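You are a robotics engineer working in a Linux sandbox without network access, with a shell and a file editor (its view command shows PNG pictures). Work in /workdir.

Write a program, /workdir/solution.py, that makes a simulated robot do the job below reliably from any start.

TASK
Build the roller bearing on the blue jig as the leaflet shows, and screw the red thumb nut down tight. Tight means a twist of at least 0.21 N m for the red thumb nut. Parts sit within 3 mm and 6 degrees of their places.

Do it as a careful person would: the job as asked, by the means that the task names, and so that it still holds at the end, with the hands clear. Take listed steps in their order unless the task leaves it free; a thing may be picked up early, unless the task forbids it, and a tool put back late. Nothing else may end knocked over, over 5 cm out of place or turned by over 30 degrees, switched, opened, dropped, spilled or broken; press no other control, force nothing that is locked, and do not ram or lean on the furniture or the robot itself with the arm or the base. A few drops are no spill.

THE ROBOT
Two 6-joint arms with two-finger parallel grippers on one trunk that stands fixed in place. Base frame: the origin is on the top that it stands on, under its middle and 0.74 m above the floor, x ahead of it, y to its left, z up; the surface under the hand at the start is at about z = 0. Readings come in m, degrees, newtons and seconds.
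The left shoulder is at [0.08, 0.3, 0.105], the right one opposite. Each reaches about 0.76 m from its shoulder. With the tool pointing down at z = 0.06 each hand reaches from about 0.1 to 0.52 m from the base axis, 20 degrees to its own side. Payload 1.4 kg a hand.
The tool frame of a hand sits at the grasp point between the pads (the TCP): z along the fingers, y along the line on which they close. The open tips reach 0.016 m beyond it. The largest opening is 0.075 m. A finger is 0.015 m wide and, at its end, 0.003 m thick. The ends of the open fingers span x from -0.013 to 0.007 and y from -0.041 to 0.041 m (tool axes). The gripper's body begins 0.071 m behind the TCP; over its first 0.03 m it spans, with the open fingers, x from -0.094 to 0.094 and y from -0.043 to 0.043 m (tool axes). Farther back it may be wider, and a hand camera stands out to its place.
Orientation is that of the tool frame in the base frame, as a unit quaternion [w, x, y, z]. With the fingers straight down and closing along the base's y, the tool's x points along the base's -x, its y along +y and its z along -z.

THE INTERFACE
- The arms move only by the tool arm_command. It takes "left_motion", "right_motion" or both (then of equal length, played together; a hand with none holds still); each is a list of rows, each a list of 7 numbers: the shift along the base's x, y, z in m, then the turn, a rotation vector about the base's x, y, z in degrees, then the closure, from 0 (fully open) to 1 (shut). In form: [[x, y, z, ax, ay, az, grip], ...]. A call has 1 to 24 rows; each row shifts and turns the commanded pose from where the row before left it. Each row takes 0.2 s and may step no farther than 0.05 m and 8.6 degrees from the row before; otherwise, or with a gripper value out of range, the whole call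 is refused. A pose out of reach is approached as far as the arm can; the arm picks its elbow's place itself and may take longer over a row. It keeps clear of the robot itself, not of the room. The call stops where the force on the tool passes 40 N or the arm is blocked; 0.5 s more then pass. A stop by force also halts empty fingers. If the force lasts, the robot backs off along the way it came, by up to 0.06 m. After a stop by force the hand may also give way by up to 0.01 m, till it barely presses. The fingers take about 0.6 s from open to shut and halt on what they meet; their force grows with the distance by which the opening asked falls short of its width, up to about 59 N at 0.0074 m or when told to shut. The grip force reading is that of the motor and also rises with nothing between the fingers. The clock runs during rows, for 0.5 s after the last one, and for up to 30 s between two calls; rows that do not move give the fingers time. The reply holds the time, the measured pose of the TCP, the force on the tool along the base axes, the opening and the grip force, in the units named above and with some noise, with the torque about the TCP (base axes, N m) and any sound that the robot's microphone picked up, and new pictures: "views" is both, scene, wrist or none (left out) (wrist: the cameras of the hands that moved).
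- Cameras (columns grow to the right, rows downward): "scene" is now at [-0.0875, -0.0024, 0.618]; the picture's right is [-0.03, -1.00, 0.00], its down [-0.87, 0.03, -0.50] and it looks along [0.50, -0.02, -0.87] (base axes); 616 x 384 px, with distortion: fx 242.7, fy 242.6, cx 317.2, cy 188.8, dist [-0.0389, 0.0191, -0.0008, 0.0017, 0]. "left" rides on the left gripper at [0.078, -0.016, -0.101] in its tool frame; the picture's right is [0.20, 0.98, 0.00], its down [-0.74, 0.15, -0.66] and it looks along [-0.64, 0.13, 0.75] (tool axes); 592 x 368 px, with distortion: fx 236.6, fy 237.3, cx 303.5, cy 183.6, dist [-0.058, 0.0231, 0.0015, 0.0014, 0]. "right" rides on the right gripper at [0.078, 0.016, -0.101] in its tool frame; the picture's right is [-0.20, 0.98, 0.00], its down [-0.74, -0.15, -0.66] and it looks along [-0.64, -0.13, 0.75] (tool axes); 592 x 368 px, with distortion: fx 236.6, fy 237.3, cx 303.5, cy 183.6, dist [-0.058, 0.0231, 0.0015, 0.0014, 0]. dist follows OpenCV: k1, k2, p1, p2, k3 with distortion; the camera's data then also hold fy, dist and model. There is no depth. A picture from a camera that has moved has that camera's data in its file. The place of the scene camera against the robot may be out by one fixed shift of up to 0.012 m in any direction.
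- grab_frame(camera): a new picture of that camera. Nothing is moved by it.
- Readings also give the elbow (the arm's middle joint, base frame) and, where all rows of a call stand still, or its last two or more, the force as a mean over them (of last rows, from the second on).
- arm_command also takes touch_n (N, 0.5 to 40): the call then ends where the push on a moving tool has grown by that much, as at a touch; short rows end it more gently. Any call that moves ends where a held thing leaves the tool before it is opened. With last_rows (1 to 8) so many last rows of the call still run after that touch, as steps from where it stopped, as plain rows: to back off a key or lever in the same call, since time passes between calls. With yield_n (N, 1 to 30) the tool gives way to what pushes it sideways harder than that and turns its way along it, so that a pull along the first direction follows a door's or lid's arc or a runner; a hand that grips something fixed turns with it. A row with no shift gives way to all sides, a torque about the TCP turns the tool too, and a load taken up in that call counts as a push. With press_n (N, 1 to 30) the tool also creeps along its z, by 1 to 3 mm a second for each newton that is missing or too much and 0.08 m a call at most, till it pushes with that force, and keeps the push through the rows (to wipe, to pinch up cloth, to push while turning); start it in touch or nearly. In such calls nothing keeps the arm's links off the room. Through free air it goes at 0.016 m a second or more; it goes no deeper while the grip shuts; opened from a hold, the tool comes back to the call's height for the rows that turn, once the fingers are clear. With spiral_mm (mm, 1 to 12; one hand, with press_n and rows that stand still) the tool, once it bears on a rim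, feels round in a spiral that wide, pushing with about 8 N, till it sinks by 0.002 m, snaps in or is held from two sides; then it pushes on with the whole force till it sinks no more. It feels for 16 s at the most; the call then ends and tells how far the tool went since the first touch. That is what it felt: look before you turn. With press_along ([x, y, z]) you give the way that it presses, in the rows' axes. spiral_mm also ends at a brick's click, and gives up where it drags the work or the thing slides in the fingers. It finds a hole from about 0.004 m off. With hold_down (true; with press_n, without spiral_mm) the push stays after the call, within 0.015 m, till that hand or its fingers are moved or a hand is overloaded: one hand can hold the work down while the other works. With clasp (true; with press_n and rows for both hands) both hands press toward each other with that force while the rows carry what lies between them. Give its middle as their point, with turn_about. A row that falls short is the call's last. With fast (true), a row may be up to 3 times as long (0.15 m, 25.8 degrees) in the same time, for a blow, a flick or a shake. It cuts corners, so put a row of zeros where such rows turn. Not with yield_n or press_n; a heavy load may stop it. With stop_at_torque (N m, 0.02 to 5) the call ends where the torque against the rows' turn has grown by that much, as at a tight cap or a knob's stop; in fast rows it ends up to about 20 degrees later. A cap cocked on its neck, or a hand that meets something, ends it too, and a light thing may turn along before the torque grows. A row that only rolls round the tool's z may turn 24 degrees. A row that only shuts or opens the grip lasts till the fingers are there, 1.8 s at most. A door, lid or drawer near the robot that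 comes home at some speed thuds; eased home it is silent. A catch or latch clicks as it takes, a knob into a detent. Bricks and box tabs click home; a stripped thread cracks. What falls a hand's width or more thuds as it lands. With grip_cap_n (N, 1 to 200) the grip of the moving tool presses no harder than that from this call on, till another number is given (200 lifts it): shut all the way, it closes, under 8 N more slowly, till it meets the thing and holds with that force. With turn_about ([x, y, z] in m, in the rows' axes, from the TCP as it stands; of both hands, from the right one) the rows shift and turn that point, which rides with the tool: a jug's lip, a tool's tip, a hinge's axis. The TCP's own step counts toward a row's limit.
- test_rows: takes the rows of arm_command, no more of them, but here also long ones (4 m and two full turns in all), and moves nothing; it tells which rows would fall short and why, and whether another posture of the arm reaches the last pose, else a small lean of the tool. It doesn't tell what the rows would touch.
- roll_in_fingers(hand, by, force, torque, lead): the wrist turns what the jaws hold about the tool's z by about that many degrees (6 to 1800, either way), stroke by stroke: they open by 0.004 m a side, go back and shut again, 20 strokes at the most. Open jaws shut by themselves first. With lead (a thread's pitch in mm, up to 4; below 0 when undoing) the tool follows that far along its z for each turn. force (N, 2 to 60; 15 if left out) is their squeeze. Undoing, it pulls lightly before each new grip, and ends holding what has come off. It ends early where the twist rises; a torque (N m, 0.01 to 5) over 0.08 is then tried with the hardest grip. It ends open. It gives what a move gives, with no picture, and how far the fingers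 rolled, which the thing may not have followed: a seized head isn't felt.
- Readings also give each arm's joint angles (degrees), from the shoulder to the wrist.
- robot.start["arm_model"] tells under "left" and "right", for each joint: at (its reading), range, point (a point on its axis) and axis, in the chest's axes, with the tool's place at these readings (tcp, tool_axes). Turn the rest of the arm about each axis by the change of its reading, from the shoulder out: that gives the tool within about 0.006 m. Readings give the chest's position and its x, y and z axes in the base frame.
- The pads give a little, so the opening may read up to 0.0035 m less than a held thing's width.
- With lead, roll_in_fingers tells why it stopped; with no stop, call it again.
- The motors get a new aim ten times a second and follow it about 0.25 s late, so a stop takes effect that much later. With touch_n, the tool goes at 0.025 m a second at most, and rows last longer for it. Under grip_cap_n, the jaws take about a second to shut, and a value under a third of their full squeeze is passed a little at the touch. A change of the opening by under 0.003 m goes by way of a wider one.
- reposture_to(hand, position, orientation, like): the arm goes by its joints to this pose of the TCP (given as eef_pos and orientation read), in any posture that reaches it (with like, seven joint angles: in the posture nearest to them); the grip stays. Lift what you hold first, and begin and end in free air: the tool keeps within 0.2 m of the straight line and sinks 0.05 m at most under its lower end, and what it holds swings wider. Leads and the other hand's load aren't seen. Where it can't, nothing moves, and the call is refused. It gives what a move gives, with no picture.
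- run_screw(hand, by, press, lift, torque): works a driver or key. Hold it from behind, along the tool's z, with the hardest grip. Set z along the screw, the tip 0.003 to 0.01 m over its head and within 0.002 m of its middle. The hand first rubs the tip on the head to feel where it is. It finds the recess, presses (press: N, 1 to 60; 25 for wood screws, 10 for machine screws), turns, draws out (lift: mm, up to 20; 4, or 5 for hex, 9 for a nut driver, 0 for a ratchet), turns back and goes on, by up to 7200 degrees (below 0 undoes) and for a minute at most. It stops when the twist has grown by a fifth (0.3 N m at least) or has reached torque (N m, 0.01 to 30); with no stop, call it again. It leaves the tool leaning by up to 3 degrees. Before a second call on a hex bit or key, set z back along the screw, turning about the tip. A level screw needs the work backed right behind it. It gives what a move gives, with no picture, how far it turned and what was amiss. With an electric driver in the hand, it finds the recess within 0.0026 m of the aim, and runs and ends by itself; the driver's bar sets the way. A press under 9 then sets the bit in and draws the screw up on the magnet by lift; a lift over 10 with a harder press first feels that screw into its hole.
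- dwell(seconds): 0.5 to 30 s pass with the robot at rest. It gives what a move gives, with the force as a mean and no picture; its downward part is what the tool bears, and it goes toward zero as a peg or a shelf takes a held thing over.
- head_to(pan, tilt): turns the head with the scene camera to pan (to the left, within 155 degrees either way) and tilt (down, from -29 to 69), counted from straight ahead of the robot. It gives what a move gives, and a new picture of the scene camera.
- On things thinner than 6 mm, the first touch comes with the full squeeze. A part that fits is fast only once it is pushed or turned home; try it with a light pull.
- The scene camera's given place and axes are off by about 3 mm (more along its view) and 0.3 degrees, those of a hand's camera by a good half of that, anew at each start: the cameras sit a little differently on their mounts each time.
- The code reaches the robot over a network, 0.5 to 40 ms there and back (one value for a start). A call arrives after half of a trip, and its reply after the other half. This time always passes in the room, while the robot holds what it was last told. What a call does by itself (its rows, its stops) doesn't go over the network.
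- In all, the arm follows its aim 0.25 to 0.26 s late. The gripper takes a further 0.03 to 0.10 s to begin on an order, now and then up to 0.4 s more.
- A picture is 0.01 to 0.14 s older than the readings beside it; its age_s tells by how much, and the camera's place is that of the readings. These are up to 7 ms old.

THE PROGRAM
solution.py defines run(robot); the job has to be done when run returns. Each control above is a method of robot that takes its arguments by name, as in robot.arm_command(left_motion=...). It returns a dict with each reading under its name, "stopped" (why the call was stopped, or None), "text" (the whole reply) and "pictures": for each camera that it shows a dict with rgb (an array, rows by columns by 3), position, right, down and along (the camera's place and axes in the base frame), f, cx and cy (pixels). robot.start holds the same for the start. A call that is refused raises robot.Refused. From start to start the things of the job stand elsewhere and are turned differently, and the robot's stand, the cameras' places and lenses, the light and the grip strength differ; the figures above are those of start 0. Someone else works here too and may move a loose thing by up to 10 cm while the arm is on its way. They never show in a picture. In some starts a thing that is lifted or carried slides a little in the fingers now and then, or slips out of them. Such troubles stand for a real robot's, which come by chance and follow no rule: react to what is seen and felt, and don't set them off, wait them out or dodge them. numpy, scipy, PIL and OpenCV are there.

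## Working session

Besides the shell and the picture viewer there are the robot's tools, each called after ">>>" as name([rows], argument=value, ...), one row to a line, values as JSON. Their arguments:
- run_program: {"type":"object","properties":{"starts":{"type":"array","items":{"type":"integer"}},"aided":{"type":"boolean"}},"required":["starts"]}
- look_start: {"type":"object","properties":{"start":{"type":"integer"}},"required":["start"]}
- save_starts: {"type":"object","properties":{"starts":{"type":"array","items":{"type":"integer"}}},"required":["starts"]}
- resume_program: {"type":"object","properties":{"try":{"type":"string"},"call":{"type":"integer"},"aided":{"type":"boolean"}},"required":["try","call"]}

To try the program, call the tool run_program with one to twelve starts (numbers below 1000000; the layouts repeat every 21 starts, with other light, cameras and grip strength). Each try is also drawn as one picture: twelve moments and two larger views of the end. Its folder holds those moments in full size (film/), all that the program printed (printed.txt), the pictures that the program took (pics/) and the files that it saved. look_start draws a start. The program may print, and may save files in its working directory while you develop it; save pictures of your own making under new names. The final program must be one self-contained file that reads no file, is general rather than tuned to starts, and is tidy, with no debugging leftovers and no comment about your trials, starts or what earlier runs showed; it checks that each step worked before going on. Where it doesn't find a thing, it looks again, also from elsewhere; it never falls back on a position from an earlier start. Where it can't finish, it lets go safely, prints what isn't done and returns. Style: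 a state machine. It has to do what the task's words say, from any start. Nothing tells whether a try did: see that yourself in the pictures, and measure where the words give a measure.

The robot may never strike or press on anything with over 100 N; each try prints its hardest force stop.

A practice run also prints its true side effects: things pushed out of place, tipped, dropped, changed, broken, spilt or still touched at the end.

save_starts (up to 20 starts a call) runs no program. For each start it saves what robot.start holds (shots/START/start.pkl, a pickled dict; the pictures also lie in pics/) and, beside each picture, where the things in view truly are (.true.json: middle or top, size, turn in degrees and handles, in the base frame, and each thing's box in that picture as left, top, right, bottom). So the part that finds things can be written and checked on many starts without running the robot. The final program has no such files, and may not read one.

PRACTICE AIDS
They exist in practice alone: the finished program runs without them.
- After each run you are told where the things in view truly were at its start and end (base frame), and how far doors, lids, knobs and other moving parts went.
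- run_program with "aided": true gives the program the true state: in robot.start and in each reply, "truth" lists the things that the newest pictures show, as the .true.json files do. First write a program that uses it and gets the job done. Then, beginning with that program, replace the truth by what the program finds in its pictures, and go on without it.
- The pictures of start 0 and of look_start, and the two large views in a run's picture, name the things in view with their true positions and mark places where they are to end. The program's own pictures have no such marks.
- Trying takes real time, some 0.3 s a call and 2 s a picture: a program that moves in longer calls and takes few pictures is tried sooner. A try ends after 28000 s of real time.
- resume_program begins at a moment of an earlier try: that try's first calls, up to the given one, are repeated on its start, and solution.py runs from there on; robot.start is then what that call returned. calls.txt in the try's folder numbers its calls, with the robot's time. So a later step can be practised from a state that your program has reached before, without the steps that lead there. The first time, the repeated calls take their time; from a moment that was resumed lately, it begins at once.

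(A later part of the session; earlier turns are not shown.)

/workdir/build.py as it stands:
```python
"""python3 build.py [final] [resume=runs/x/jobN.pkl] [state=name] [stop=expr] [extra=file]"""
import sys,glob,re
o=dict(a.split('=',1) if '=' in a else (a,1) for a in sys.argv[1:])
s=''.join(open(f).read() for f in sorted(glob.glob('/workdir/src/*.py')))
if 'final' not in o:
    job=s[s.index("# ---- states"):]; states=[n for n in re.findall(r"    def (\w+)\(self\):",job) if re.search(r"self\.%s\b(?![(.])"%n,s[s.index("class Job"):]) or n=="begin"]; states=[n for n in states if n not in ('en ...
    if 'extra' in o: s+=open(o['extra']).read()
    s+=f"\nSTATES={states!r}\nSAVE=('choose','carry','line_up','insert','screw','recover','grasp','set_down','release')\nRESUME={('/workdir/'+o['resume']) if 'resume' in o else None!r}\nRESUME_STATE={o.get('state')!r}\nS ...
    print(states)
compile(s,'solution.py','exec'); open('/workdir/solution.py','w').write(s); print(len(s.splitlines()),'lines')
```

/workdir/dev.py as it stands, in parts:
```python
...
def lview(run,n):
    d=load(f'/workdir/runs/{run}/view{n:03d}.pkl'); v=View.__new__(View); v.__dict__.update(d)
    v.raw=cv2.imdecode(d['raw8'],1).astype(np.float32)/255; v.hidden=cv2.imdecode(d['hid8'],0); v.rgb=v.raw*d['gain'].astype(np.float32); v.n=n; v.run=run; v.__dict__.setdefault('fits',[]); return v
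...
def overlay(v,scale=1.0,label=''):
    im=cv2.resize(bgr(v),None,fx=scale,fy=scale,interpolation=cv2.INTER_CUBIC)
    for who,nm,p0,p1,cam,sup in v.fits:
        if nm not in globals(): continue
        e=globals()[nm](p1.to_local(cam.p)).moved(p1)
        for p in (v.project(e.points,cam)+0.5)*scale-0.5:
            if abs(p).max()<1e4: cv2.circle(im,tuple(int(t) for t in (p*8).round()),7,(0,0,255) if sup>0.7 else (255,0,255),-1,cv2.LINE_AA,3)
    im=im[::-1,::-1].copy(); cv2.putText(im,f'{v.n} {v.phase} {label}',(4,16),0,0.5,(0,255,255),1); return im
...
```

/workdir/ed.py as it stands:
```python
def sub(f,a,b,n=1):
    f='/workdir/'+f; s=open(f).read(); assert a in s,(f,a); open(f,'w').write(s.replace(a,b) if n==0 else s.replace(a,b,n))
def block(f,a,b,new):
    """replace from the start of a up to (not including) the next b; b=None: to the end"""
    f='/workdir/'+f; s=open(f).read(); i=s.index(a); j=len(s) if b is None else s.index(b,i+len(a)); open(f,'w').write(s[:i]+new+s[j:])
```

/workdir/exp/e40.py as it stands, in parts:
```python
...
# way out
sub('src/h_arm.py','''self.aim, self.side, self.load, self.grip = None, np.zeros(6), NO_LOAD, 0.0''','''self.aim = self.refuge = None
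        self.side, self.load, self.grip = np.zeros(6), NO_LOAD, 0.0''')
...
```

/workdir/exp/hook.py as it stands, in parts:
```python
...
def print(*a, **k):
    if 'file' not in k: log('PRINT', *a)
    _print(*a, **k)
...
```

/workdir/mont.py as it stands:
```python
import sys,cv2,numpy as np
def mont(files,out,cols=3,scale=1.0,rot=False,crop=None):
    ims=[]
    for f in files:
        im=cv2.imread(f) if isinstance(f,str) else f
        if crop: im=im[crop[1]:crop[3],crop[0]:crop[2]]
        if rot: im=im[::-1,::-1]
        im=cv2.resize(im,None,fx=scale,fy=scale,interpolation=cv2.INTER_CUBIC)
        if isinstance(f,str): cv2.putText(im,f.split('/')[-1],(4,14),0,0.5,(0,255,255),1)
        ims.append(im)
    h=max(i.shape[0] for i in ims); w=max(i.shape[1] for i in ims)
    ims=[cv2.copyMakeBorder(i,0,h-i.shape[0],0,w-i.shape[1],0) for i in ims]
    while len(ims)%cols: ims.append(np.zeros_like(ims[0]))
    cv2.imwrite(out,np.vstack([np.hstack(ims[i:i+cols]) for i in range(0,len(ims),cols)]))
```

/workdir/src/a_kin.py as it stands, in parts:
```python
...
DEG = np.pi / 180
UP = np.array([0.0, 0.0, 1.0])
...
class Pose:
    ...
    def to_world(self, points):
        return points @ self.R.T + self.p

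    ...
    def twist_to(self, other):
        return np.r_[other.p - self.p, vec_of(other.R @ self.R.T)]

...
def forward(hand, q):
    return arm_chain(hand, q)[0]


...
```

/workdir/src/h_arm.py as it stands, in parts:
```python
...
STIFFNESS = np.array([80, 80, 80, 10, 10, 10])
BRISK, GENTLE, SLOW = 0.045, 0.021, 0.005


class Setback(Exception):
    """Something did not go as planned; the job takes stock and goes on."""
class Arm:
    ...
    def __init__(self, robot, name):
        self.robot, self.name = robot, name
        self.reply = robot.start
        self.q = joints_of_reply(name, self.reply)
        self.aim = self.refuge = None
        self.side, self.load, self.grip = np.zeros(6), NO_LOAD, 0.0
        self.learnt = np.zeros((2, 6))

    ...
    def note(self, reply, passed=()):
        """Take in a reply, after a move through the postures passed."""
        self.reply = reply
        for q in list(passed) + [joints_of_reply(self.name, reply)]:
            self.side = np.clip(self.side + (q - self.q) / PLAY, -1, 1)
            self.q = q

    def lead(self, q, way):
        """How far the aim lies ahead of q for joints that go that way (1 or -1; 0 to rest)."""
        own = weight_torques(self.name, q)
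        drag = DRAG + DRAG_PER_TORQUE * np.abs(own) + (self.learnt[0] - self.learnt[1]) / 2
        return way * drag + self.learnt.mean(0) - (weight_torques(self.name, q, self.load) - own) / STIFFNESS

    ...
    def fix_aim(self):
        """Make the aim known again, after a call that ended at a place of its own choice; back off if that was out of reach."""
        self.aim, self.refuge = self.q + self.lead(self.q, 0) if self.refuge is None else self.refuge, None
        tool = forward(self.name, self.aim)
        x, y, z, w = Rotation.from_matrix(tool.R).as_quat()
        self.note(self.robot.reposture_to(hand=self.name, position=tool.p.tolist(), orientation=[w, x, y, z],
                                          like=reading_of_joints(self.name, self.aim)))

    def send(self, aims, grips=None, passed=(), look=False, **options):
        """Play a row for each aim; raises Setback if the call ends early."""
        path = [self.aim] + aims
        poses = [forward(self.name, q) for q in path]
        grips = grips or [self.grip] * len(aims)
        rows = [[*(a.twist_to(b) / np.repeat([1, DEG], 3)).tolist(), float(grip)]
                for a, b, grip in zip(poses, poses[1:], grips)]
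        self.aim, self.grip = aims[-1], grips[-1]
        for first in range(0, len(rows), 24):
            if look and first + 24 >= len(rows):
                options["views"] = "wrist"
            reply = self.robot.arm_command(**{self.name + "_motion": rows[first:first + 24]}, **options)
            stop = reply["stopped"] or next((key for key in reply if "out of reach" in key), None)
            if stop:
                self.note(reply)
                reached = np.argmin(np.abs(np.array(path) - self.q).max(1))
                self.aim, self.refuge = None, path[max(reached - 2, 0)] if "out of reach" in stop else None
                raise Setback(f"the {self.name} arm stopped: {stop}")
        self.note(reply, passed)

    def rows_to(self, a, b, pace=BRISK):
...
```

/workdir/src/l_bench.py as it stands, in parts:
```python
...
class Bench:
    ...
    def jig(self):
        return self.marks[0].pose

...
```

```bash
cd /workdir && cat > exp/e44.py <<'E'
from ed import *
f='src/h_arm.py'
sub(f,"        self.aim = self.refuge = None\n","        self.aim, self.trail, self.cornered = None, [], False\n")
sub(f,'''        """Make the aim known again, after a call that ended at a place of its own choice; back off if that was out of reach."""
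        self.aim, self.refuge = self.q + self.lead(self.q, 0) if self.refuge is None else self.refuge, None
        tool = forward(self.name, self.aim)
''','''        """Make the aim known again after a call that ended early; where it ran out of reach, go back along the trail."""
        self.aim = self.q + self.lead(self.q, 0)
        here = tool = forward(self.name, self.aim)
        while self.cornered and self.trail and (np.abs(here.twist_to(tool)) < BACK_OFF).all():
            self.aim = self.trail.pop()
            tool = forward(self.name, self.aim)
        self.cornered = False
''')
sub(f,'''                reached = np.argmin(np.abs(np.array(path) - self.q).max(1))
                self.aim, self.refuge = None, path[max(reached - 2, 0)] if "out of reach" in stop else None
                raise Setback(f"the {self.name} arm stopped: {stop}")
        self.note(reply, passed)
''','''                self.trail += aims[:np.argmin(np.abs(np.array(path) - self.q).max(1))]
                self.aim, self.cornered = None, "out of reach" in stop
                raise Setback(f"the {self.name} arm stopped: {stop}")
        self.trail = self.trail[-100:] + aims
        self.note(reply, passed)
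''')
sub(f,"BRISK, GENTLE, SLOW = 0.045, 0.021, 0.005\n","BRISK, GENTLE, SLOW = 0.045, 0.021, 0.005\nBACK_OFF = np.repeat([0.025, 15 * DEG], 3)\n")
E
python3 -c "exec(open('exp/e44.py').read())"; sed -n '/^\[25[3-9] /,/^\[293 /p' runs/032_start126/trace.txt | grep -v "fit sight\|look bias" | cut -c1-200 | head -130
```

```text
[253  572.4]     arm_command right 4 p [302.1  54.7  80.4] w 13.3 F [-1.5, -0.7, -1.3] T 0.01 3.0s
[253  572.4]       miss [-0.03  0.04 -0.17 -0.02 -0.18 -0.04] mm [1.04 0.07 0.29]
[253  572.4] == line_up 13
[253  572.4]       fit measure_held held_roller_shape sup 0.96 n 26 d [-0.02 -0.11  0.02] [0.01 0.04 0.  ]
[253  572.4]       held True [-0.81 -0.13 31.92] [  0.34  -0.21 -57.29] vs plan [-0.62 -0.24 -0.08]
[253  572.4]       fit watch_built filled_cage sup 0.79 n 84 d [ 0.19 -0.46  0.03] [ 0.   -0.    0.22]
[253  572.4]       swung [1.05 0.19 0.18] part-goal [1.68 1.13 7.32] tilt [-0.93 -0.73] q [ 50.3   40.6  -30.32  78.87   0.3   63.51]
[254  573.8]     arm_command right 3 p [301.6  54.2  80.6] w 13.3 F [-0.1, 0.0, -0.7] T -0.01 1.8s
[255  574.9]     arm_command right 3 p [300.4  54.6  80.8] w 13.3 F [0.1, -0.1, -0.5] T 0.0 1.6s
[255  574.9]       trim miss [-1.05 -0.   -0.01]
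[255  574.9] == insert 13
[255  574.9]       swung [ 1.33 -0.01 -0.23] part-goal [0.16 1.58 9.63] tilt [-0.53 -0.88] q [ 50.31  40.61 -30.33  79.17   0.72  63.52]
[256  577.5]     arm_command right 10 p [300.4  54.3  62.9] w 13.3 F [1.5, 2.2, 0.4] T -0.01 4.0s
[256  577.5]       miss [-0.02  0.14 -0.28  0.1  -0.07  0.02] mm [0.73 0.32 0.15]
[256  577.5] == release 13
[257  580.1]     arm_command right 9 p [299.9  54.6 110.5] w 19.1 F [-2.3, -3.3, -0.9] T 0.0 4.2s
[257  580.1]       miss [-0.02  0.06 -0.04 -0.05  0.07  0.01] mm [ 0.2   0.32 -0.23]
[257  580.1] == inspect 13
[257  580.1]       fit watch_built filled_cage sup 0.88 n 102 d [-0.03  0.05  0.01] [-0.   -0.    0.01]
[257  580.1]       fit seated roller_shape sup 0.75 n 15 d [-0.56 -0.02 -0.06] [ 0. -0. -0.]
[257  580.1] == choose 14
[257  580.1]    built [('inn', array([-0.48, -0.65]), -0.0), ('cag', array([-0.73, -0.92]), 3.1)] jig [273.56  70.23   0.  ] -0.3
[257  580.1]    move ('left', 'outer ring', array([424.27, 466.69,   0.  ]), 'pitch 0', 'cost 0.00', 'q', array([ 17.65,  40.62, -31.4 ,  83.05,   0.14,   0.61]), 'direct', True) cpu 0.9
[257  580.1] == approach 14
[258  586.8]     arm_command right 24 p [  69.3 -588.7  151.8] w 75.1 F [-0.1, -1.6, 1.1] T -0.04 5.8s
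[259  587.7]     arm_command right 2 p [   9.1 -574.5  150.9] w 75.1 F [-1.2, -2.6, 1.4] T -0.06 1.1s
[259  587.7]       miss [-0.02 -0.21  0.    0.18 -0.58  0.87] mm [-0.96  1.12  0.95]
[260  591.5]     arm_command left 16 p [432.3 413.1  82.8] w 25.8 F [-0.8, -1.7, -0.5] T -0.01 5.0s
[260  591.5]       miss [-0.51  0.03  0.95 -0.72 -0.63  0.85] mm [ 0.76 -4.6  -4.12]
[260  591.5] == grasp 14
[261  594.3]     arm_command left 9 p [425.5 418.9  32.3] w 25.8 F [0.5, 0.4, 1.1] T -0.03 2.7s
[261  594.3]       miss [-0.    0.13  0.03 -0.04  0.26 -0.03] mm [-0.36  0.64 -0.98]
[261  594.3]       swung [-0.19  0.   -0.35] part-goal [-0.57  0.95 -1.25] q [ 17.73  39.54 -17.16  69.79   0.53   0.49]
[262  595.4]     arm_command left 3 p [426.5 417.9  34.6] w 25.8 F [1.9, 1.1, 0.3] T 0.02 1.7s
[262  595.4]       trim miss [-0.08 -0.08  0.35]
[263  596.4]     arm_command left 1 p [425.6 418.3  34.4] w 6.8 F [0.4, 0.8, 0.7] T 0.01 2.4s
[263  596.4]       fit measure_held outer_ring_shape sup 0.06 n 6 d [1.72 0.47 0.7 ] [ 0.04  0.02 -0.04]
[263  596.4]       fit measure_held outer_ring_shape sup 0.68 n 60 d [ 4.92 -0.37  5.04] [ 0.25 -0.07 -0.04]
[263  596.4]       fit measure_held outer_ring_shape sup 0.68 n 59 d [ 4.96 -0.65  2.42] [ 0.19 -0.09 -0.04]
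[263  596.4]       fit measure_held outer_ring_shape sup 0.13 n 12 d [4.08 2.7  1.96] [ 0.01  0.01 -0.04]
[263  596.4]       fit measure_held outer_ring_shape sup 0.04 n 4 d [2.52 1.59 2.35] [ 0.04  0.01 -0.02]
[263  596.4]       fit measure_held outer_ring_shape sup 0.02 n 2 d [ 0.26  0.04 -0.2 ] [-0. -0. -0.]
[263  596.4]       held True [-4.71 45.23 32.47] [  0.03   0.35 -57.29] vs plan [-4.62 -1.75 -4.31]
[263  596.4] == carry 14
[264  600.8]     arm_command left 18 p [225.2  54.5 124.2] w 6.8 F [1.6, -2.0, -4.9] T 0.02 7.0s
[264  600.8]       miss [-0.3  -0.11  0.43 -0.23 -0.56 -0.12] mm [-3.18 -1.16 -1.18]
[264  600.8]       fit measure_held outer_ring_shape sup 0.62 n 54 d [ 0.1  -0.64 -0.17] [ 0.2  0.7 -0.1]
[264  600.8]       fit measure_held outer_ring_shape sup 0.62 n 54 d [ 0.38 -0.89 -0.15] [-0.34  0.68 -0.01]
[264  600.8]       fit measure_held outer_ring_shape sup 0.62 n 54 d [ 0.39 -0.62 -3.7 ] [ 0.01 -0.49 -0.  ]
[264  600.8]       fit measure_held outer_ring_shape sup 0.61 n 54 d [ 1.33 -0.86  1.99] [-0.35  0.25 -0.01]
[264  600.8]       fit measure_held outer_ring_shape sup 0.62 n 55 d [ 3.14 -0.6   3.24] [ 0.04 -0.57 -0.01]
[264  600.8]       fit measure_held outer_ring_shape sup 0.60 n 55 d [ 6.04 -0.67  3.47] [-0.59 -2.62 -0.  ]
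[264  600.8]       held True [-5.32 45.   32.64] [ -0.49   0.86 -57.29] vs plan [-5.48 -1.64 -4.56]
[264  600.8]       fit watch_built filled_cage sup 0.79 n 68 d [0.84 0.24 0.02] [-0.01 -0.    0.03]
[265  603.8]     arm_command left 10 p [231.3  59.1  81.7] w 6.8 F [0.0, -1.1, -4.1] T -0.01 5.0s
[265  603.8]       miss [ 0.12  0.11 -0.    0.26  0.03  0.08] mm [-0.01  1.34 -0.31]
[265  603.8] == line_up 14
[265  603.8]       fit measure_held outer_ring_shape sup 0.67 n 59 d [ 0.15 -0.3   0.21] [-0.52 -0.02 -0.03]
[265  603.8]       fit measure_held outer_ring_shape sup 0.66 n 58 d [ 0.37 -0.34  0.07] [-0.65 -0.06 -0.02]
[265  603.8]       fit measure_held outer_ring_shape sup 0.61 n 54 d [-0.16 -0.41 -2.48] [-0.79  0.14 -0.03]
[265  603.8]       fit measure_held outer_ring_shape sup 0.64 n 56 d [ 1.11 -0.24  2.41] [-0.51 -0.41 -0.01]
[265  603.8]       fit measure_held outer_ring_shape sup 0.61 n 54 d [2.99 0.16 3.66] [ 0.08 -1.29  0.01]
[265  603.8]       fit measure_held outer_ring_shape sup 0.52 n 47 d [4.18 1.88 3.48] [ 2.72 -1.13  0.09]
[265  603.8]       held True [-5.65 44.99 32.44] [ -0.03   1.11 -57.29] vs plan [-5.5  -1.5  -4.96]
[265  603.8]       fit watch_built filled_cage sup 0.31 n 12 d [-0.54 -0.53 -0.01] [-0.    0.    1.71]
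[265  603.8]       swung [ 1.3  -0.31 -0.71] part-goal [1.77 1.38 7.4 ] tilt [-0.81  1.19] q [-55.15  15.25   7.08  67.49   0.47   2.15]
[266  605.4]     arm_command left 3 p [230.3  57.5  81.6] w 6.8 F [0.7, -1.1, -4.1] T 0.01 2.2s
[267  606.5]     arm_command left 3 p [229.7  56.6  81.3] w 6.8 F [0.4, -1.3, -3.1] T 0.01 1.6s
[267  606.5]       trim miss [-1.3   0.02  0.06]
[268  607.2]     arm_command left 1 p [229.7  56.6  81.3] w 6.8 F [-0.2, -0.3, -3.7] T 0.02 2.4s
[268  607.2]       fit measure_held outer_ring_shape sup 0.64 n 56 d [-0.1  -0.06  0.08] [-0.    0.07 -0.  ]
[268  607.2]       fit measure_held outer_ring_shape sup 0.64 n 56 d [ 0.58 -0.19 -0.45] [-0.17 -0.23 -0.  ]
[268  607.2]       fit measure_held outer_ring_shape sup 0.67 n 59 d [-0.7  -0.08 -2.44] [-0.03  0.34 -0.01]
[268  607.2]       fit measure_held outer_ring_shape sup 0.60 n 53 d [ 1.04 -0.03  2.06] [ 0.1  -0.44  0.01]
[268  607.2]       fit measure_held outer_ring_shape sup 0.60 n 53 d [3.01 0.3  3.26] [ 0.54 -1.38  0.04]
[268  607.2]       fit measure_held outer_ring_shape sup 0.58 n 53 d [5.59 0.92 3.46] [ 1.19 -3.37  0.09]
[268  607.2]       held True [-5.65 44.87 32.37] [ -0.06   1.17 -57.28] vs plan [-5.52 -1.58 -5.09]
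[268  607.2]       fit watch_built filled_cage sup 0.30 n 11 d [0.99 1.13 0.02] [ 0.   -0.   -1.45]
[268  607.2]       swung [ 1.25 -0.07  0.2 ] part-goal [-0.13 -1.21  6.29] tilt [-0.14  1.92] q [-55.21  15.27   7.1   67.2   -0.41   2.19]
[269  608.7]     arm_command left 3 p [230.2  57.1  81.3] w 6.8 F [0.7, -1.8, -2.6] T 0.0 2.1s
[270  609.8]     arm_command left 3 p [230.3  57.2  81.4] w 6.8 F [-0.4, -1.3, -4.0] T -0.01 1.6s
[271  611.0]     arm_command left 3 p [230.6  57.4  81.3] w 6.8 F [1.3, -0.6, -4.4] T 0.0 1.7s
[271  611.0]       trim miss [-1.31  0.03 -0.04]
[271  611.0] == insert 14
[271  611.0]       swung [ 1.63 -0.2  -0.28] part-goal [ 1.07 -0.13  8.69] tilt [-0.53  1.68] q [-55.2   15.2    7.18  67.16  -0.     2.19]
[272  613.6]     arm_command left 10 p [229.   57.6  78.5] w 6.8 F [0.2, 0.2, 4.6] T 0.01 5.8s
[272  613.6]       miss [ 0.12 -2.26 -1.06  1.73 -0.09  0.09] mm [ 0.01  0.69 15.9 ]
[273  615.8]     arm_command left 8 p [229.3  57.9  82.6] w 6.8 F [0.4, -0.7, -3.6] T -0.04 5.4s
[273  615.8]       miss [ 0.04 -0.31  0.13  0.05  0.01  0.13] mm [-0.14  0.77  1.08]
[273  615.8] == line_up 14
[273  615.8]       fit measure_held outer_ring_shape sup 0.64 n 56 d [ 0.11 -0.05  0.1 ] [-0.13 -0.09 -0.01]
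[273  615.8]       fit measure_held outer_ring_shape sup 0.65 n 57 d [ 0.29 -0.02 -0.07] [-0.08 -0.17 -0.  ]
[273  615.8]       fit measure_held outer_ring_shape sup 0.64 n 56 d [-0.25 -0.1  -2.61] [-0.2   0.09 -0.01]
[273  615.8]       fit measure_held outer_ring_shape sup 0.65 n 57 d [ 0.97 -0.01  2.43] [-0.13 -0.4  -0.  ]
[273  615.8]       fit measure_held outer_ring_shape sup 0.64 n 56 d [3.36 0.42 3.27] [ 0.48 -1.45  0.02]
[273  615.8]       fit measure_held outer_ring_shape sup 0.52 n 47 d [4.54 2.15 3.29] [ 3.11 -1.41  0.12]
[273  615.8]       held True [-5.76 44.95 32.27] [  0.09   1.16 -57.28] vs plan [-5.52 -1.51 -5.18]
[273  615.8]       fit watch_built filled_cage sup 0.35 n 14 d [ 0.1  -0.96  0.02] [-0.   -0.    0.69]
[273  615.8]       swung [ 1.55 -0.19 -0.59] part-goal [1.9  0.51 8.55] tilt [-1.11  1.22] q [-55.72  15.07   7.1   67.53   0.69   2.01]
[274  617.4]     arm_command left 3 p [228.8  56.5  82.1] w 6.8 F [1.3, -1.2, -3.2] T -0.02 2.4s
[275  618.5]     arm_command left 3 p [228.3  56.2  82.1] w 6.8 F [0.5, -0.9, -3.6] T -0.03 1.7s
[276  619.7]     arm_command left 3 p [228.4  56.   82.3] w 6.8 F [1.4, -1.0, -3.9] T -0.01 1.7s
[277  620.8]     arm_command left 3 p [228.9  56.6  82.3] w 6.8 F [0.6, -0.9, -3.5] T -0.01 1.8s
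[277  620.8]       trim miss [-1.55 -0.04  0.  ]
[277  620.8] == insert 14
[277  620.8]       swung [ 1.88 -0.08 -0.19] part-goal [ 1.27 -1.02  9.84] tilt [-0.76  1.72] q [-55.58  15.09   7.11  67.33   0.1    1.97]
[278  623.4]     arm_command left 10 p [228.1  57.8  78.4] w 6.8 F [0.9, -0.8, 5.7] T -0.01 5.8s
[278  623.4]       miss [ 0.08 -1.98 -1.39  2.01 -0.15  0.05] mm [-0.14  0.2  15.91]
[279  625.7]     arm_command left 8 p [231.3  56.8  82.7] w 6.8 F [0.9, -0.5, -3.4] T 0.04 5.3s
[279  625.7]       miss [ 0.   -0.37  0.17  0.14  0.09  0.04] mm [-0.47  1.22  1.3 ]
[279  625.7] == line_up 14
[279  625.7]       fit measure_held outer_ring_shape sup 0.61 n 54 d [-0.02  0.02  0.02] [0.14 0.06 0.  ]
[279  625.7]       fit measure_held outer_ring_shape sup 0.62 n 55 d [ 0.05  0.02 -0.03] [0.09 0.05 0.  ]
[279  625.7]       fit measure_held outer_ring_shape sup 0.53 n 46 d [-2.52  0.44 -1.52] [1.33 0.26 0.05]
[279  625.7]       fit measure_held outer_ring_shape sup 0.62 n 55 d [0.83 0.06 2.35] [ 0.11 -0.26  0.  ]
[279  625.7]       fit measure_held outer_ring_shape sup 0.61 n 54 d [3.71 0.44 2.78] [ 0.59 -1.6   0.02]
[279  625.7]       fit measure_held outer_ring_shape sup 0.40 n 36 d [2.86 3.42 2.01] [5.19 0.14 0.17]
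[279  625.7]       held True [-5.73 44.94 32.25] [ -0.06   1.14 -57.28] vs plan [-5.59 -1.52 -5.18]
[279  625.7]       fit watch_built filled_cage sup 0.40 n 16 d [-0.12 -0.99  0.  ] [-0.    0.    1.14]
[279  625.7]       swung [ 1.58 -0.26 -0.22] part-goal [0.68 0.04 8.48] tilt [-0.9   0.94] q [-55.56  15.68   6.31  67.9    0.69   2.31]
[280  627.1]     arm_command left 3 p [231.9  55.9  82.5] w 6.8 F [0.6, -1.0, -3.4] T -0.02 2.1s
[281  628.3]     arm_command left 3 p [230.5  55.2  82.5] w 6.8 F [0.9, -1.2, -3.6] T -0.02 1.5s
[282  629.4]     arm_command left 3 p [230.5  55.3  82.4] w 6.8 F [0.1, -0.1, -3.9] T 0.02 1.7s
[283  630.5]     arm_command left 3 p [230.8  55.5  82.4] w 6.8 F [0.9, -0.7, -4.3] T 0.01 1.7s
[284  631.6]     arm_command left 3 p [231.5  55.6  82.4] w 6.8 F [0.8, -0.8, -3.0] T 0.02 1.7s
[285  632.8]     arm_command left 3 p [231.4  56.   82.4] w 6.8 F [-0.2, 0.1, -4.1] T 0.02 1.8s
[285  632.8]       trim miss [-1.67 -0.06 -0.08]
[285  632.8] == insert 14
[285  632.8]       swung [ 1.91 -0.13 -0.07] part-goal [ 0.8  -1.07  9.98] tilt [-0.81  1.32] q [-55.48  15.69   6.36  67.7    0.4    2.31]
[286  635.4]     arm_command left 10 p [230.9  56.2  78. ] w 6.8 F [0.8, -2.2, 3.5] T 0.05 5.5s
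```

```bash
cd /workdir && sed -n '/^\[28[6-9] /,/^\[297 /p' runs/032_start126/trace.txt | grep -v "fit sight\|look bias\|fit measure_held" | cut -c1-200 | head -40; cat > exp/q3.py <<'E'
from dev import *
run='032_start126'; ims=[]
for n in (260,263,264,268):
    v=lview(run,n)
    T=[t for t in v.truth if 'outer' in t['name']]; J=[t for t in v.truth if 'jig' in t['name']]
    print(n,[(t['centre'],t['tilt']) for t in T],[t['centre'] for t in J],'jig',v.jig.p, 'held',(v.tool@v.held).to_world(UP*0.018) if v.held else None, v.tool.p)
    v.fits=[f for f in v.fits if f[0]!='measure_held']+[f for f in v.fits if f[0]=='measure_held'][1:2]
    ims.append(overlay(v,1.5))
mont(ims,'v/a.png',2)
E
python3 exp/q3.py; sed -n '/^def outer_ring_shape/,/^def /p' src/d_shapes.py
```

```text
[286  635.4]     arm_command left 10 p [230.9  56.2  78. ] w 6.8 F [0.8, -2.2, 3.5] T 0.05 5.5s
[286  635.4]       miss [ 0.   -2.07 -1.23  1.69 -0.16  0.  ] mm [-0.17 -0.55 15.62]
[287  637.7]     arm_command left 8 p [228.2  56.8  81.9] w 6.8 F [1.0, -1.2, -4.1] T -0.04 5.7s
[287  637.7]       miss [ 0.04 -0.01 -0.06  0.16  0.    0.04] mm [-0.03  0.43  0.38]
[287  637.7] == line_up 14
[287  637.7]       held True [-5.01 45.42 32.29] [ -1.5    0.8  -57.27] vs plan [-5.83 -1.27 -4.86]
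[287  637.7]       fit watch_built filled_cage sup 0.30 n 11 d [-0.05 -0.79 -0.01] [0.   0.   1.93]
[287  637.7]       swung [ 1.39 -0.29 -0.35] part-goal [0.9  0.55 7.54] tilt [-0.43 -0.47] q [-55.91  15.3    6.98  67.59   0.59   1.71]
[288  639.2]     arm_command left 3 p [228.   55.3  81.4] w 6.8 F [0.4, -0.5, -3.7] T 0.03 2.2s
[288  639.2]       trim miss [-1.39 -0.01  0.04]
[288  639.2] == insert 14
[288  639.2]       swung [ 1.72 -0.1   0.11] part-goal [ 0.29 -1.38  8.74] tilt [-0.12  0.05] q [-55.83  15.33   7.01  67.29   0.09   1.74]
[289  641.8]     arm_command left 10 p [226.9  56.   62.3] w 6.7 F [1.4, -1.5, -3.9] T 0.01 5.8s
[289  641.8]       miss [-0.09  0.27 -0.2   0.22 -0.05  0.08] mm [-0.47 -0.25 -0.41]
[290  643.1]     arm_command left 4 p [227.2  56.2  60.5] w 6.7 F [2.0, -1.4, 1.2] T -0.01 4.0s
[290  643.1]       miss [-0.07 -0.05 -0.8   1.04 -0.05  0.1 ] mm [-0.44 -0.11  3.83]
[290  643.1] == release 14
[291  645.7]     arm_command left 8 p [226.7  57.8 108.6] w 12.3 F [0.4, -0.3, -0.5] T -0.02 6.1s
[291  645.7]       miss [-0.01 -0.25  0.9  -0.72 -0.14 -0.02] mm [-0.92  0.53 -2.63]
[291  645.7] == inspect 14
[291  645.7]       fit watch_built filled_cage sup 0.68 n 89 d [ 0.81  0.12 -0.02] [ 0.01  0.01 -0.71]
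[291  645.7]       fit seated outer_ring_shape sup 0.72 n 91 d [-0.11  0.77  0.32] [-0.01 -0.03  0.  ]
[291  645.7] == choose 15
[291  645.7]    built [('inn', array([-0.48, -0.65]), -0.0), ('cag', array([ 0.91, -0.56]), 2.4)] jig [273.51  70.24   0.  ] -0.3
[291  645.7]    move ('left', 'angle ring', array([202.26, 403.91,   0.  ]), 'pitch 0', 'cost 0.00', 'q', array([34.62, -9.5 , 34.87, 66.87,  0.42,  2.57]), 'direct', True) cpu 0.2
[291  645.7] == approach 15
[292  649.5]     arm_command left 14 p [197.1 400.9  76. ] w 74.8 F [-0.2, -0.7, -0.1] T -0.01 4.6s
[292  649.5]       miss [-0.09 -0.56  0.39 -0.39  0.47 -0.23] mm [-0.56  0.74 -0.18]
[292  649.5] == grasp 15
[293  651.8]     arm_command left 7 p [193.9 399.9  21.2] w 74.8 F [-0.2, -0.3, 1.2] T 0.02 2.3s
[293  651.8]       miss [ 0.1  -0.25  0.18 -0.32 -0.21  0.17] mm [ 0.57  0.18 -0.23]
[293  651.8]       swung [-0.09  0.16  0.07] part-goal [ 0.56  0.12 -0.36] q [35.64 -6.5  45.43 52.83  0.12  3.66]
[293  651.8]       trim miss [ 0.09 -0.16 -0.07]
[294  653.4]     arm_command left 1 p [194.  400.   22.4] w 54.3 F [0.7, -0.2, 4.3] T 0.01 3.3s
[294  653.4]       held True [-0.42  0.16 22.28] [ -0.43  -0.1  -57.29] vs plan [-0.59  0.12 -1.02]
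[294  653.4] == carry 15
[295  657.9]     arm_command left 18 p [266.3  73.1 112.3] w 54.3 F [-1.0, 1.0, -1.8] T 0.0 8.2s
[295  657.9]       miss [-0.31 -0.21  0.81 -0.59 -0.5   0.19] mm [-2.86 -1.33 -2.31]
[295  657.9]       held True [ 0.08 -0.06 20.63] [  0.57  -0.08 -57.29] vs plan [ 0.31 -0.09 -2.67]
[296  660.5]     arm_command left 9 p [272.1  75.9  84.6] w 54.3 F [0.4, -0.2, -0.3] T -0.01 5.2s
260 [([0.414, 0.465, 0.018], 0)] [] jig [0.2736 0.0702 0.    ] held None [0.4376 0.4154 0.0854]
263 [([0.418, 0.467, 0.018], 0)] [] jig [0.2736 0.0702 0.    ] held None [0.4309 0.4208 0.0371]
264 [([0.266, 0.065, 0.105], 1)] [] jig [0.2736 0.0702 0.    ] held [0.2681 0.0658 0.1074] [0.2265 0.0476 0.1225]
268 [([0.271, 0.069, 0.064], 2)] [] jig [0.2736 0.0702 0.    ] held [0.2736 0.069  0.0662] [0.2313 0.0512 0.0802]
def outer_ring_shape(eye):
    return circle_edge(49.5 * MM, 35.5 * MM, STEEL, 72) + circle_edge(44.4 * MM, 35 * MM, STEEL, 72, bore=True)


def roller_shape(eye):
```

View /workdir/v/a.png

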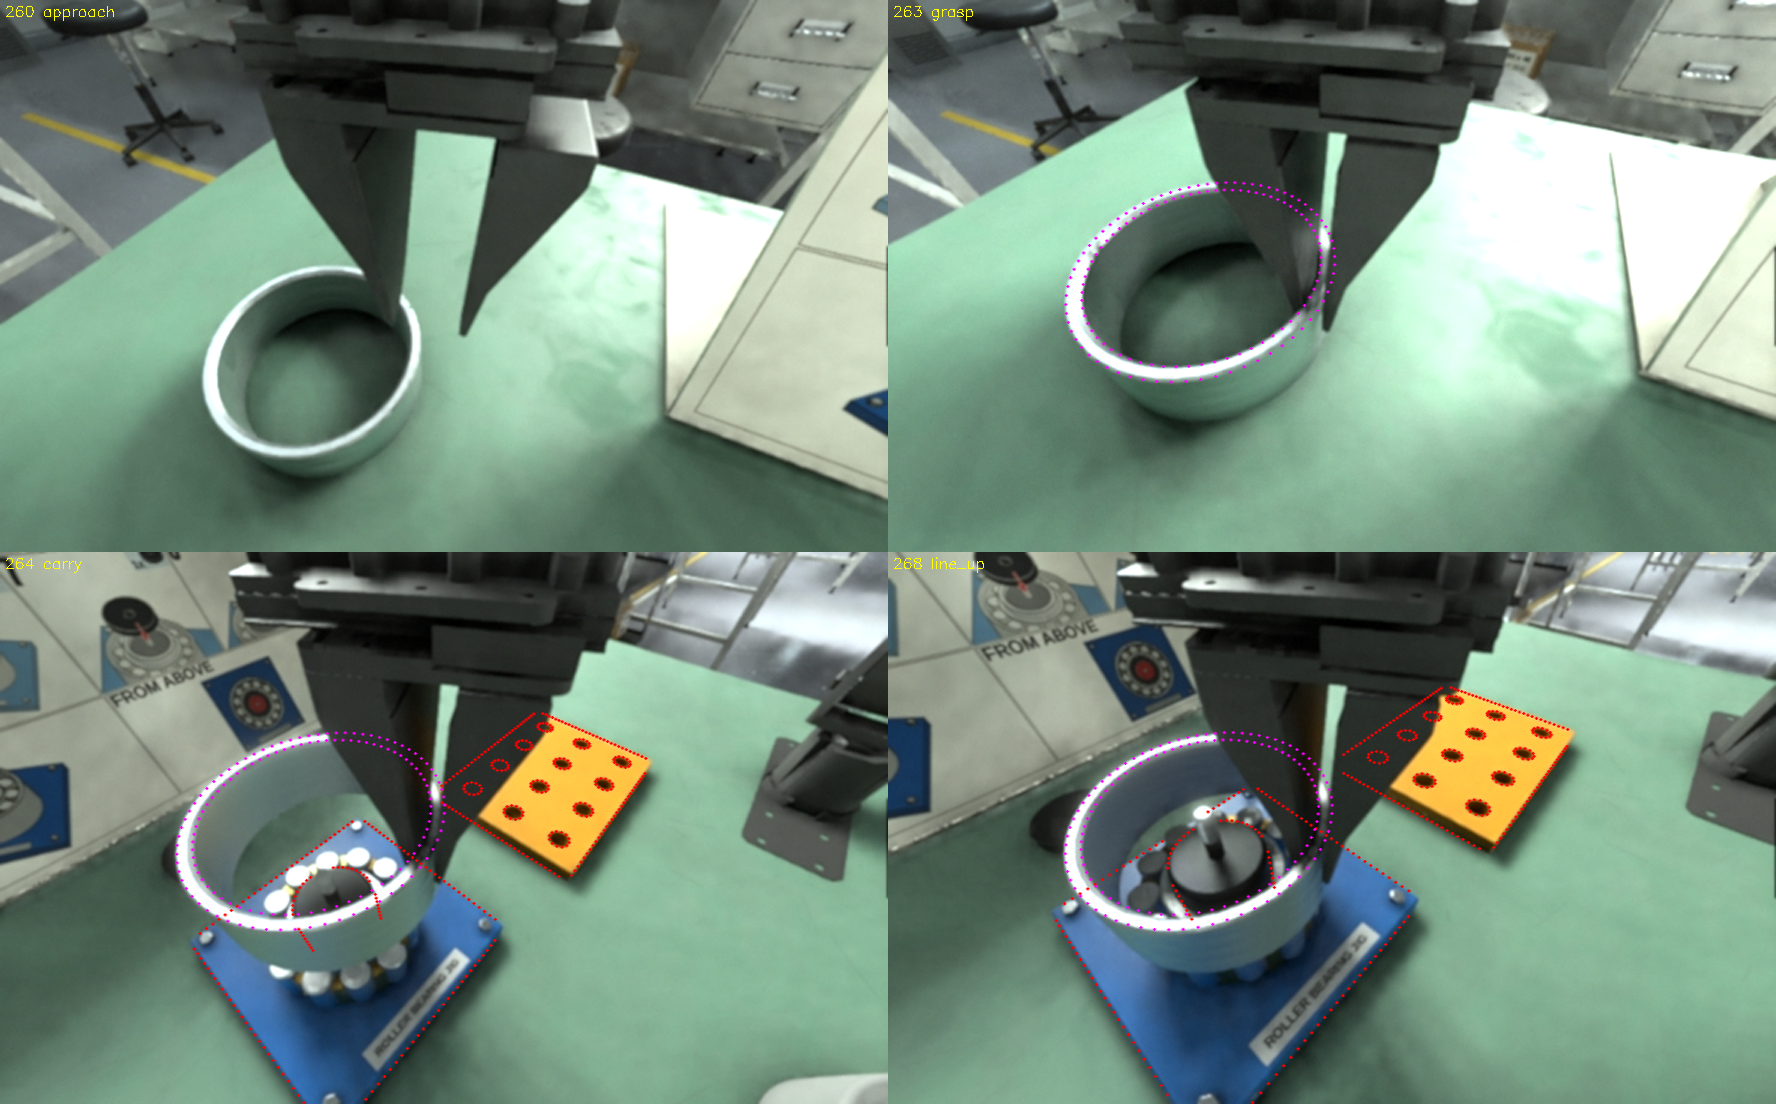

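```bash
cd /workdir && python3 build.py
```

```text
['begin', 'survey', 'search', 'choose', 'approach', 'grasp', 'set_down', 'carry', 'line_up', 'insert', 'screw', 'regrip', 'release', 'inspect', 'press', 'recover', 'finish', 'give_up']
2477 lines
```

>>> run_program(starts=[110,111,112,115], aided=true)

```text
start 110: the program ran to its end; ended at 1104 s after 455 calls; force stops 0; side effects: none; picture: runs/034_start110/film.png
truly, at the start (base frame, m): bearing roller middle [0.482, 0.173, 0.013], turned -129.0 degrees; bearing roller middle [0.166, 0.054, 0.013], turned -83.0 degrees; bearing roller middle [0.225, 0.061, 0.013], turned 173.0 degrees; bearing roller middle [0.14, -0.125, 0.013], turned -1.0 degrees; bearing roller middle [0.428, -0.135, 0.013], turned -161.0 degrees; bearing roller middle [0.446, -0.024, 0.013], turned -104.0 degrees; bearing roller middle [0.197, 0.012, 0.013], turned -106.0 degrees; bearing roller middle [0.24, 0.011, 0.013], turned 140.0 degrees; bearing roller middle [0.188, -0.057, 0.013], turned 38.0 degrees; bearing roller middle [0.131, 0.019, 0.013], turned -25.0 degrees; bearing roller middle [0.261, 0.255, 0.013], turned 91.0 degrees; bearing roller middle [0.306, -0.241, 0.013], turned -51.0 degrees; ribbed inner ring middle [0.18, 0.252, 0.016], turned 57.0 degrees; brass cage middle [0.365, 0.276, 0.013], turned -52.0 degrees; wide outer ring middle [0.389, 0.431, 0.018], turned 55.0 degrees; thin angle ring middle [0.16, 0.453, 0.007], turned -16.0 degrees
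truly, at the end (base frame, m): bearing roller middle [0.338, 0.089, 0.03], turned -83.0 degrees; bearing roller middle [0.283, 0.119, 0.03], turned -156.0 degrees; bearing roller middle [0.318, 0.156, 0.03], turned 107.0 degrees; bearing roller middle [0.336, 0.152, 0.03], turned -146.0 degrees; bearing roller middle [0.288, 0.101, 0.03], turned -148.0 degrees; bearing roller middle [0.3, 0.151, 0.03], turned -69.0 degrees; bearing roller middle [0.35, 0.139, 0.03], turned 129.0 degrees; bearing roller middle [0.302, 0.088, 0.03], turned 3.0 degrees; bearing roller middle [0.32, 0.083, 0.03], turned 36.0 degrees; bearing roller middle [0.288, 0.137, 0.03], turned 114.0 degrees; ribbed inner ring middle [0.32, 0.12, 0.028], turned -18.0 degrees; brass cage middle [0.319, 0.12, 0.025], turned 62.0 degrees; wide outer ring middle [0.319, 0.12, 0.03], turned 8.0 degrees; thin angle ring middle [0.32, 0.12, 0.05], turned -123.0 degrees; clamp disc middle [0.319, 0.12, 0.062], turned 22.0 degrees; red thumb nut middle [0.32, 0.12, 0.075], turned 149.0 degrees
Setback: the left arm stopped: stopped in row 20 (left hand): the held thing left the tool; the commanded pose is now the measured one
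Setback: the left arm stopped: stopped in row 9 (left hand): the held thing left the tool; the commanded pose is now the measured one
The bearing is built and the thumb nut is tight.
calls 455 built 18

start 111: the program ran to its end; ended at 979 s after 383 calls; force stops 0; side effects: none; picture: runs/034_start111/film.png
truly, at the start (base frame, m): bearing roller middle [0.158, 0.079, 0.013], turned -167.0 degrees; bearing roller middle [0.213, 0.141, 0.013], turned 3.0 degrees; bearing roller middle [0.487, -0.049, 0.013], turned -13.0 degrees; bearing roller middle [0.2, -0.055, 0.013], turned -137.0 degrees; bearing roller middle [0.49, -0.125, 0.013], turned 93.0 degrees; bearing roller middle [0.063, -0.092, 0.013], turned 71.0 degrees; bearing roller middle [0.17, 0.124, 0.013], turned 14.0 degrees; bearing roller middle [0.208, 0.076, 0.013], turned 58.0 degrees; bearing roller middle [0.464, 0.086, 0.013], turned 27.0 degrees; bearing roller middle [0.449, 0.176, 0.013], turned 7.0 degrees; bearing roller middle [0.415, -0.108, 0.013], turned 80.0 degrees; bearing roller middle [0.515, -0.192, 0.013], turned 99.0 degrees; ribbed inner ring middle [0.241, 0.259, 0.016], turned 27.0 degrees; brass cage middle [0.371, 0.263, 0.013], turned 96.0 degrees; wide outer ring middle [0.464, 0.434, 0.018], turned 11.0 degrees; thin angle ring middle [0.28, 0.398, 0.007], turned 90.0 degrees
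truly, at the end (base frame, m): bearing roller middle [0.288, 0.103, 0.03], turned 117.0 degrees; bearing roller middle [0.356, 0.119, 0.03], turned 63.0 degrees; bearing roller middle [0.351, 0.101, 0.03], turned 92.0 degrees; bearing roller middle [0.283, 0.121, 0.03], turned 147.0 degrees; bearing roller middle [0.3, 0.089, 0.03], turned 139.0 degrees; bearing roller middle [0.319, 0.083, 0.03], turned 99.0 degrees; bearing roller middle [0.32, 0.156, 0.03], turned 132.0 degrees; bearing roller middle [0.302, 0.152, 0.03], turned -156.0 degrees; bearing roller middle [0.337, 0.088, 0.03], turned 85.0 degrees; bearing roller middle [0.352, 0.138, 0.03], turned 21.0 degrees; bearing roller middle [0.339, 0.151, 0.03], turned -129.0 degrees; bearing roller middle [0.289, 0.139, 0.03], turned -123.0 degrees; ribbed inner ring middle [0.32, 0.12, 0.028], turned 12.0 degrees; brass cage middle [0.32, 0.12, 0.025], turned 59.0 degrees; wide outer ring middle [0.32, 0.12, 0.03], turned -40.0 degrees; thin angle ring middle [0.32, 0.12, 0.05], turned 30.0 degrees
The bearing is built and the thumb nut is tight.
calls 383 built 18

start 112: the program ran to its end; ended at 1356 s after 469 calls; force stops 0; side effects: rb roller is still touched; picture: runs/034_start112/film.png
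truly, at the start (base frame, m): bearing roller middle [0.44, 0.117, 0.013], turned -26.0 degrees; bearing roller middle [0.305, -0.294, 0.013], turned 5.0 degrees; bearing roller middle [0.461, -0.061, 0.013], turned 65.0 degrees; bearing roller middle [0.583, -0.145, 0.013], turned 114.0 degrees; bearing roller middle [0.295, 0.257, 0.013], turned 116.0 degrees; bearing roller middle [0.423, 0.206, 0.013], turned 119.0 degrees; bearing roller middle [0.164, 0.097, 0.013], turned 33.0 degrees; bearing roller middle [0.516, -0.211, 0.013], turned -87.0 degrees; bearing roller middle [0.335, -0.221, 0.013], turned 85.0 degrees; bearing roller middle [0.246, 0.019, 0.013], turned -132.0 degrees; bearing roller middle [0.435, -0.214, 0.013], turned -51.0 degrees; bearing roller middle [0.207, -0.027, 0.013], turned -133.0 degrees; ribbed inner ring middle [0.126, -0.023, 0.016], turned -79.0 degrees; brass cage middle [0.394, 0.308, 0.013], turned -76.0 degrees; wide outer ring middle [0.245, 0.382, 0.018], turned -173.0 degrees; thin angle ring middle [0.058, 0.17, 0.007], turned 105.0 degrees
truly, at the end (base frame, m): bearing roller middle [0.319, 0.084, 0.03], turned -87.0 degrees; bearing roller middle [0.338, 0.088, 0.058], turned 111.0 degrees; bearing roller middle [0.301, 0.151, 0.03], turned 84.0 degrees; bearing roller middle [0.188, 0.078, 0.013], turned 10.0 degrees; bearing roller middle [0.351, 0.139, 0.03], turned 128.0 degrees; bearing roller middle [0.282, 0.12, 0.03], turned -15.0 degrees; bearing roller middle [0.287, 0.102, 0.03], turned -23.0 degrees; bearing roller middle [0.129, 0.038, 0.013], turned -132.0 degrees; bearing roller middle [0.181, -0.041, 0.013], turned 131.0 degrees; bearing roller middle [0.356, 0.12, 0.03], turned -75.0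 degrees; bearing roller middle [0.188, 0.019, 0.013], turned 10.0 degrees; bearing roller middle [0.319, 0.156, 0.03], turned -13.0 degrees; ribbed inner ring middle [0.32, 0.12, 0.028], turned -62.0 degrees; brass cage middle [0.319, 0.12, 0.025], turned -90.0 degrees; wide outer ring middle [0.245, 0.382, 0.018], turned -173.0 degrees; thin angle ring middle [0.058, 0.17, 0.007], turned 105.0 degrees
Setback: the inner ring did not go in
Setback: the fingers missed the inner ring
Setback: the fingers missed the inner ring
Setback: the left arm stopped: stopped in row 10 (left hand): the held thing left the tool; the commanded pose is now the measured one
Setback: the fingers did not get down beside the cage
calls 469 built 9

start 115: the program ran to its end; ended at 1126 s after 482 calls; force stops 0; side effects: none; picture: runs/034_start115/film.png
truly, at the start (base frame, m): bearing roller middle [0.122, 0.11, 0.013], turned 59.0 degrees; bearing roller middle [0.096, 0.046, 0.013], turned 0.0 degrees; bearing roller middle [0.429, -0.057, 0.013], turned -167.0 degrees; bearing roller middle [0.397, -0.003, 0.013], turned -103.0 degrees; bearing roller middle [0.261, -0.134, 0.013], turned 37.0 degrees; bearing roller middle [0.438, 0.147, 0.013], turned 67.0 degrees; bearing roller middle [0.117, 0.151, 0.013], turned 151.0 degrees; bearing roller middle [0.079, 0.107, 0.013], turned -78.0 degrees; bearing roller middle [0.53, -0.057, 0.013], turned -117.0 degrees; bearing roller middle [0.101, -0.067, 0.013], turned 50.0 degrees; bearing roller middle [0.134, 0.068, 0.013], turned -172.0 degrees; bearing roller middle [0.43, -0.142, 0.013], turned 39.0 degrees; brass cage middle [0.386, 0.387, 0.013], turned 67.0 degrees; wide outer ring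 middle [0.466, 0.531, 0.018], turned -90.0 degrees; thin angle ring middle [0.226, 0.552, 0.007], turned -21.0 degrees; clamp disc middle [0.194, 0.23, 0.005], turned -43.0 degrees
truly, at the end (base frame, m): bearing roller middle [0.32, 0.256, 0.03], turned -143.0 degrees; bearing roller middle [0.288, 0.238, 0.03], turned 2.0 degrees; bearing roller middle [0.338, 0.188, 0.03], turned -6.0 degrees; bearing roller middle [0.338, 0.251, 0.03], turned -100.0 degrees; bearing roller middle [0.32, 0.183, 0.03], turned 66.0 degrees; bearing roller middle [0.301, 0.251, 0.03], turned 88.0 degrees; bearing roller middle [0.351, 0.202, 0.03], turned -132.0 degrees; bearing roller middle [0.283, 0.219, 0.03], turned 77.0 degrees; bearing roller middle [0.288, 0.201, 0.03], turned 129.0 degrees; bearing roller middle [0.302, 0.188, 0.03], turned 70.0 degrees; ribbed inner ring middle [0.32, 0.22, 0.028], turned 142.0 degrees; brass cage middle [0.32, 0.22, 0.025], turned 0.0 degrees; wide outer ring middle [0.319, 0.22, 0.03], turned 165.0 degrees; thin angle ring middle [0.32, 0.22, 0.05], turned -96.0 degrees; clamp disc middle [0.32, 0.221, 0.062], turned 32.0 degrees; red thumb nut middle [0.32, 0.22, 0.075], turned 24.0 degrees
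Setback: the outer ring did not go in
The bearing is built and the thumb nut is tight.
calls 482 built 18
```

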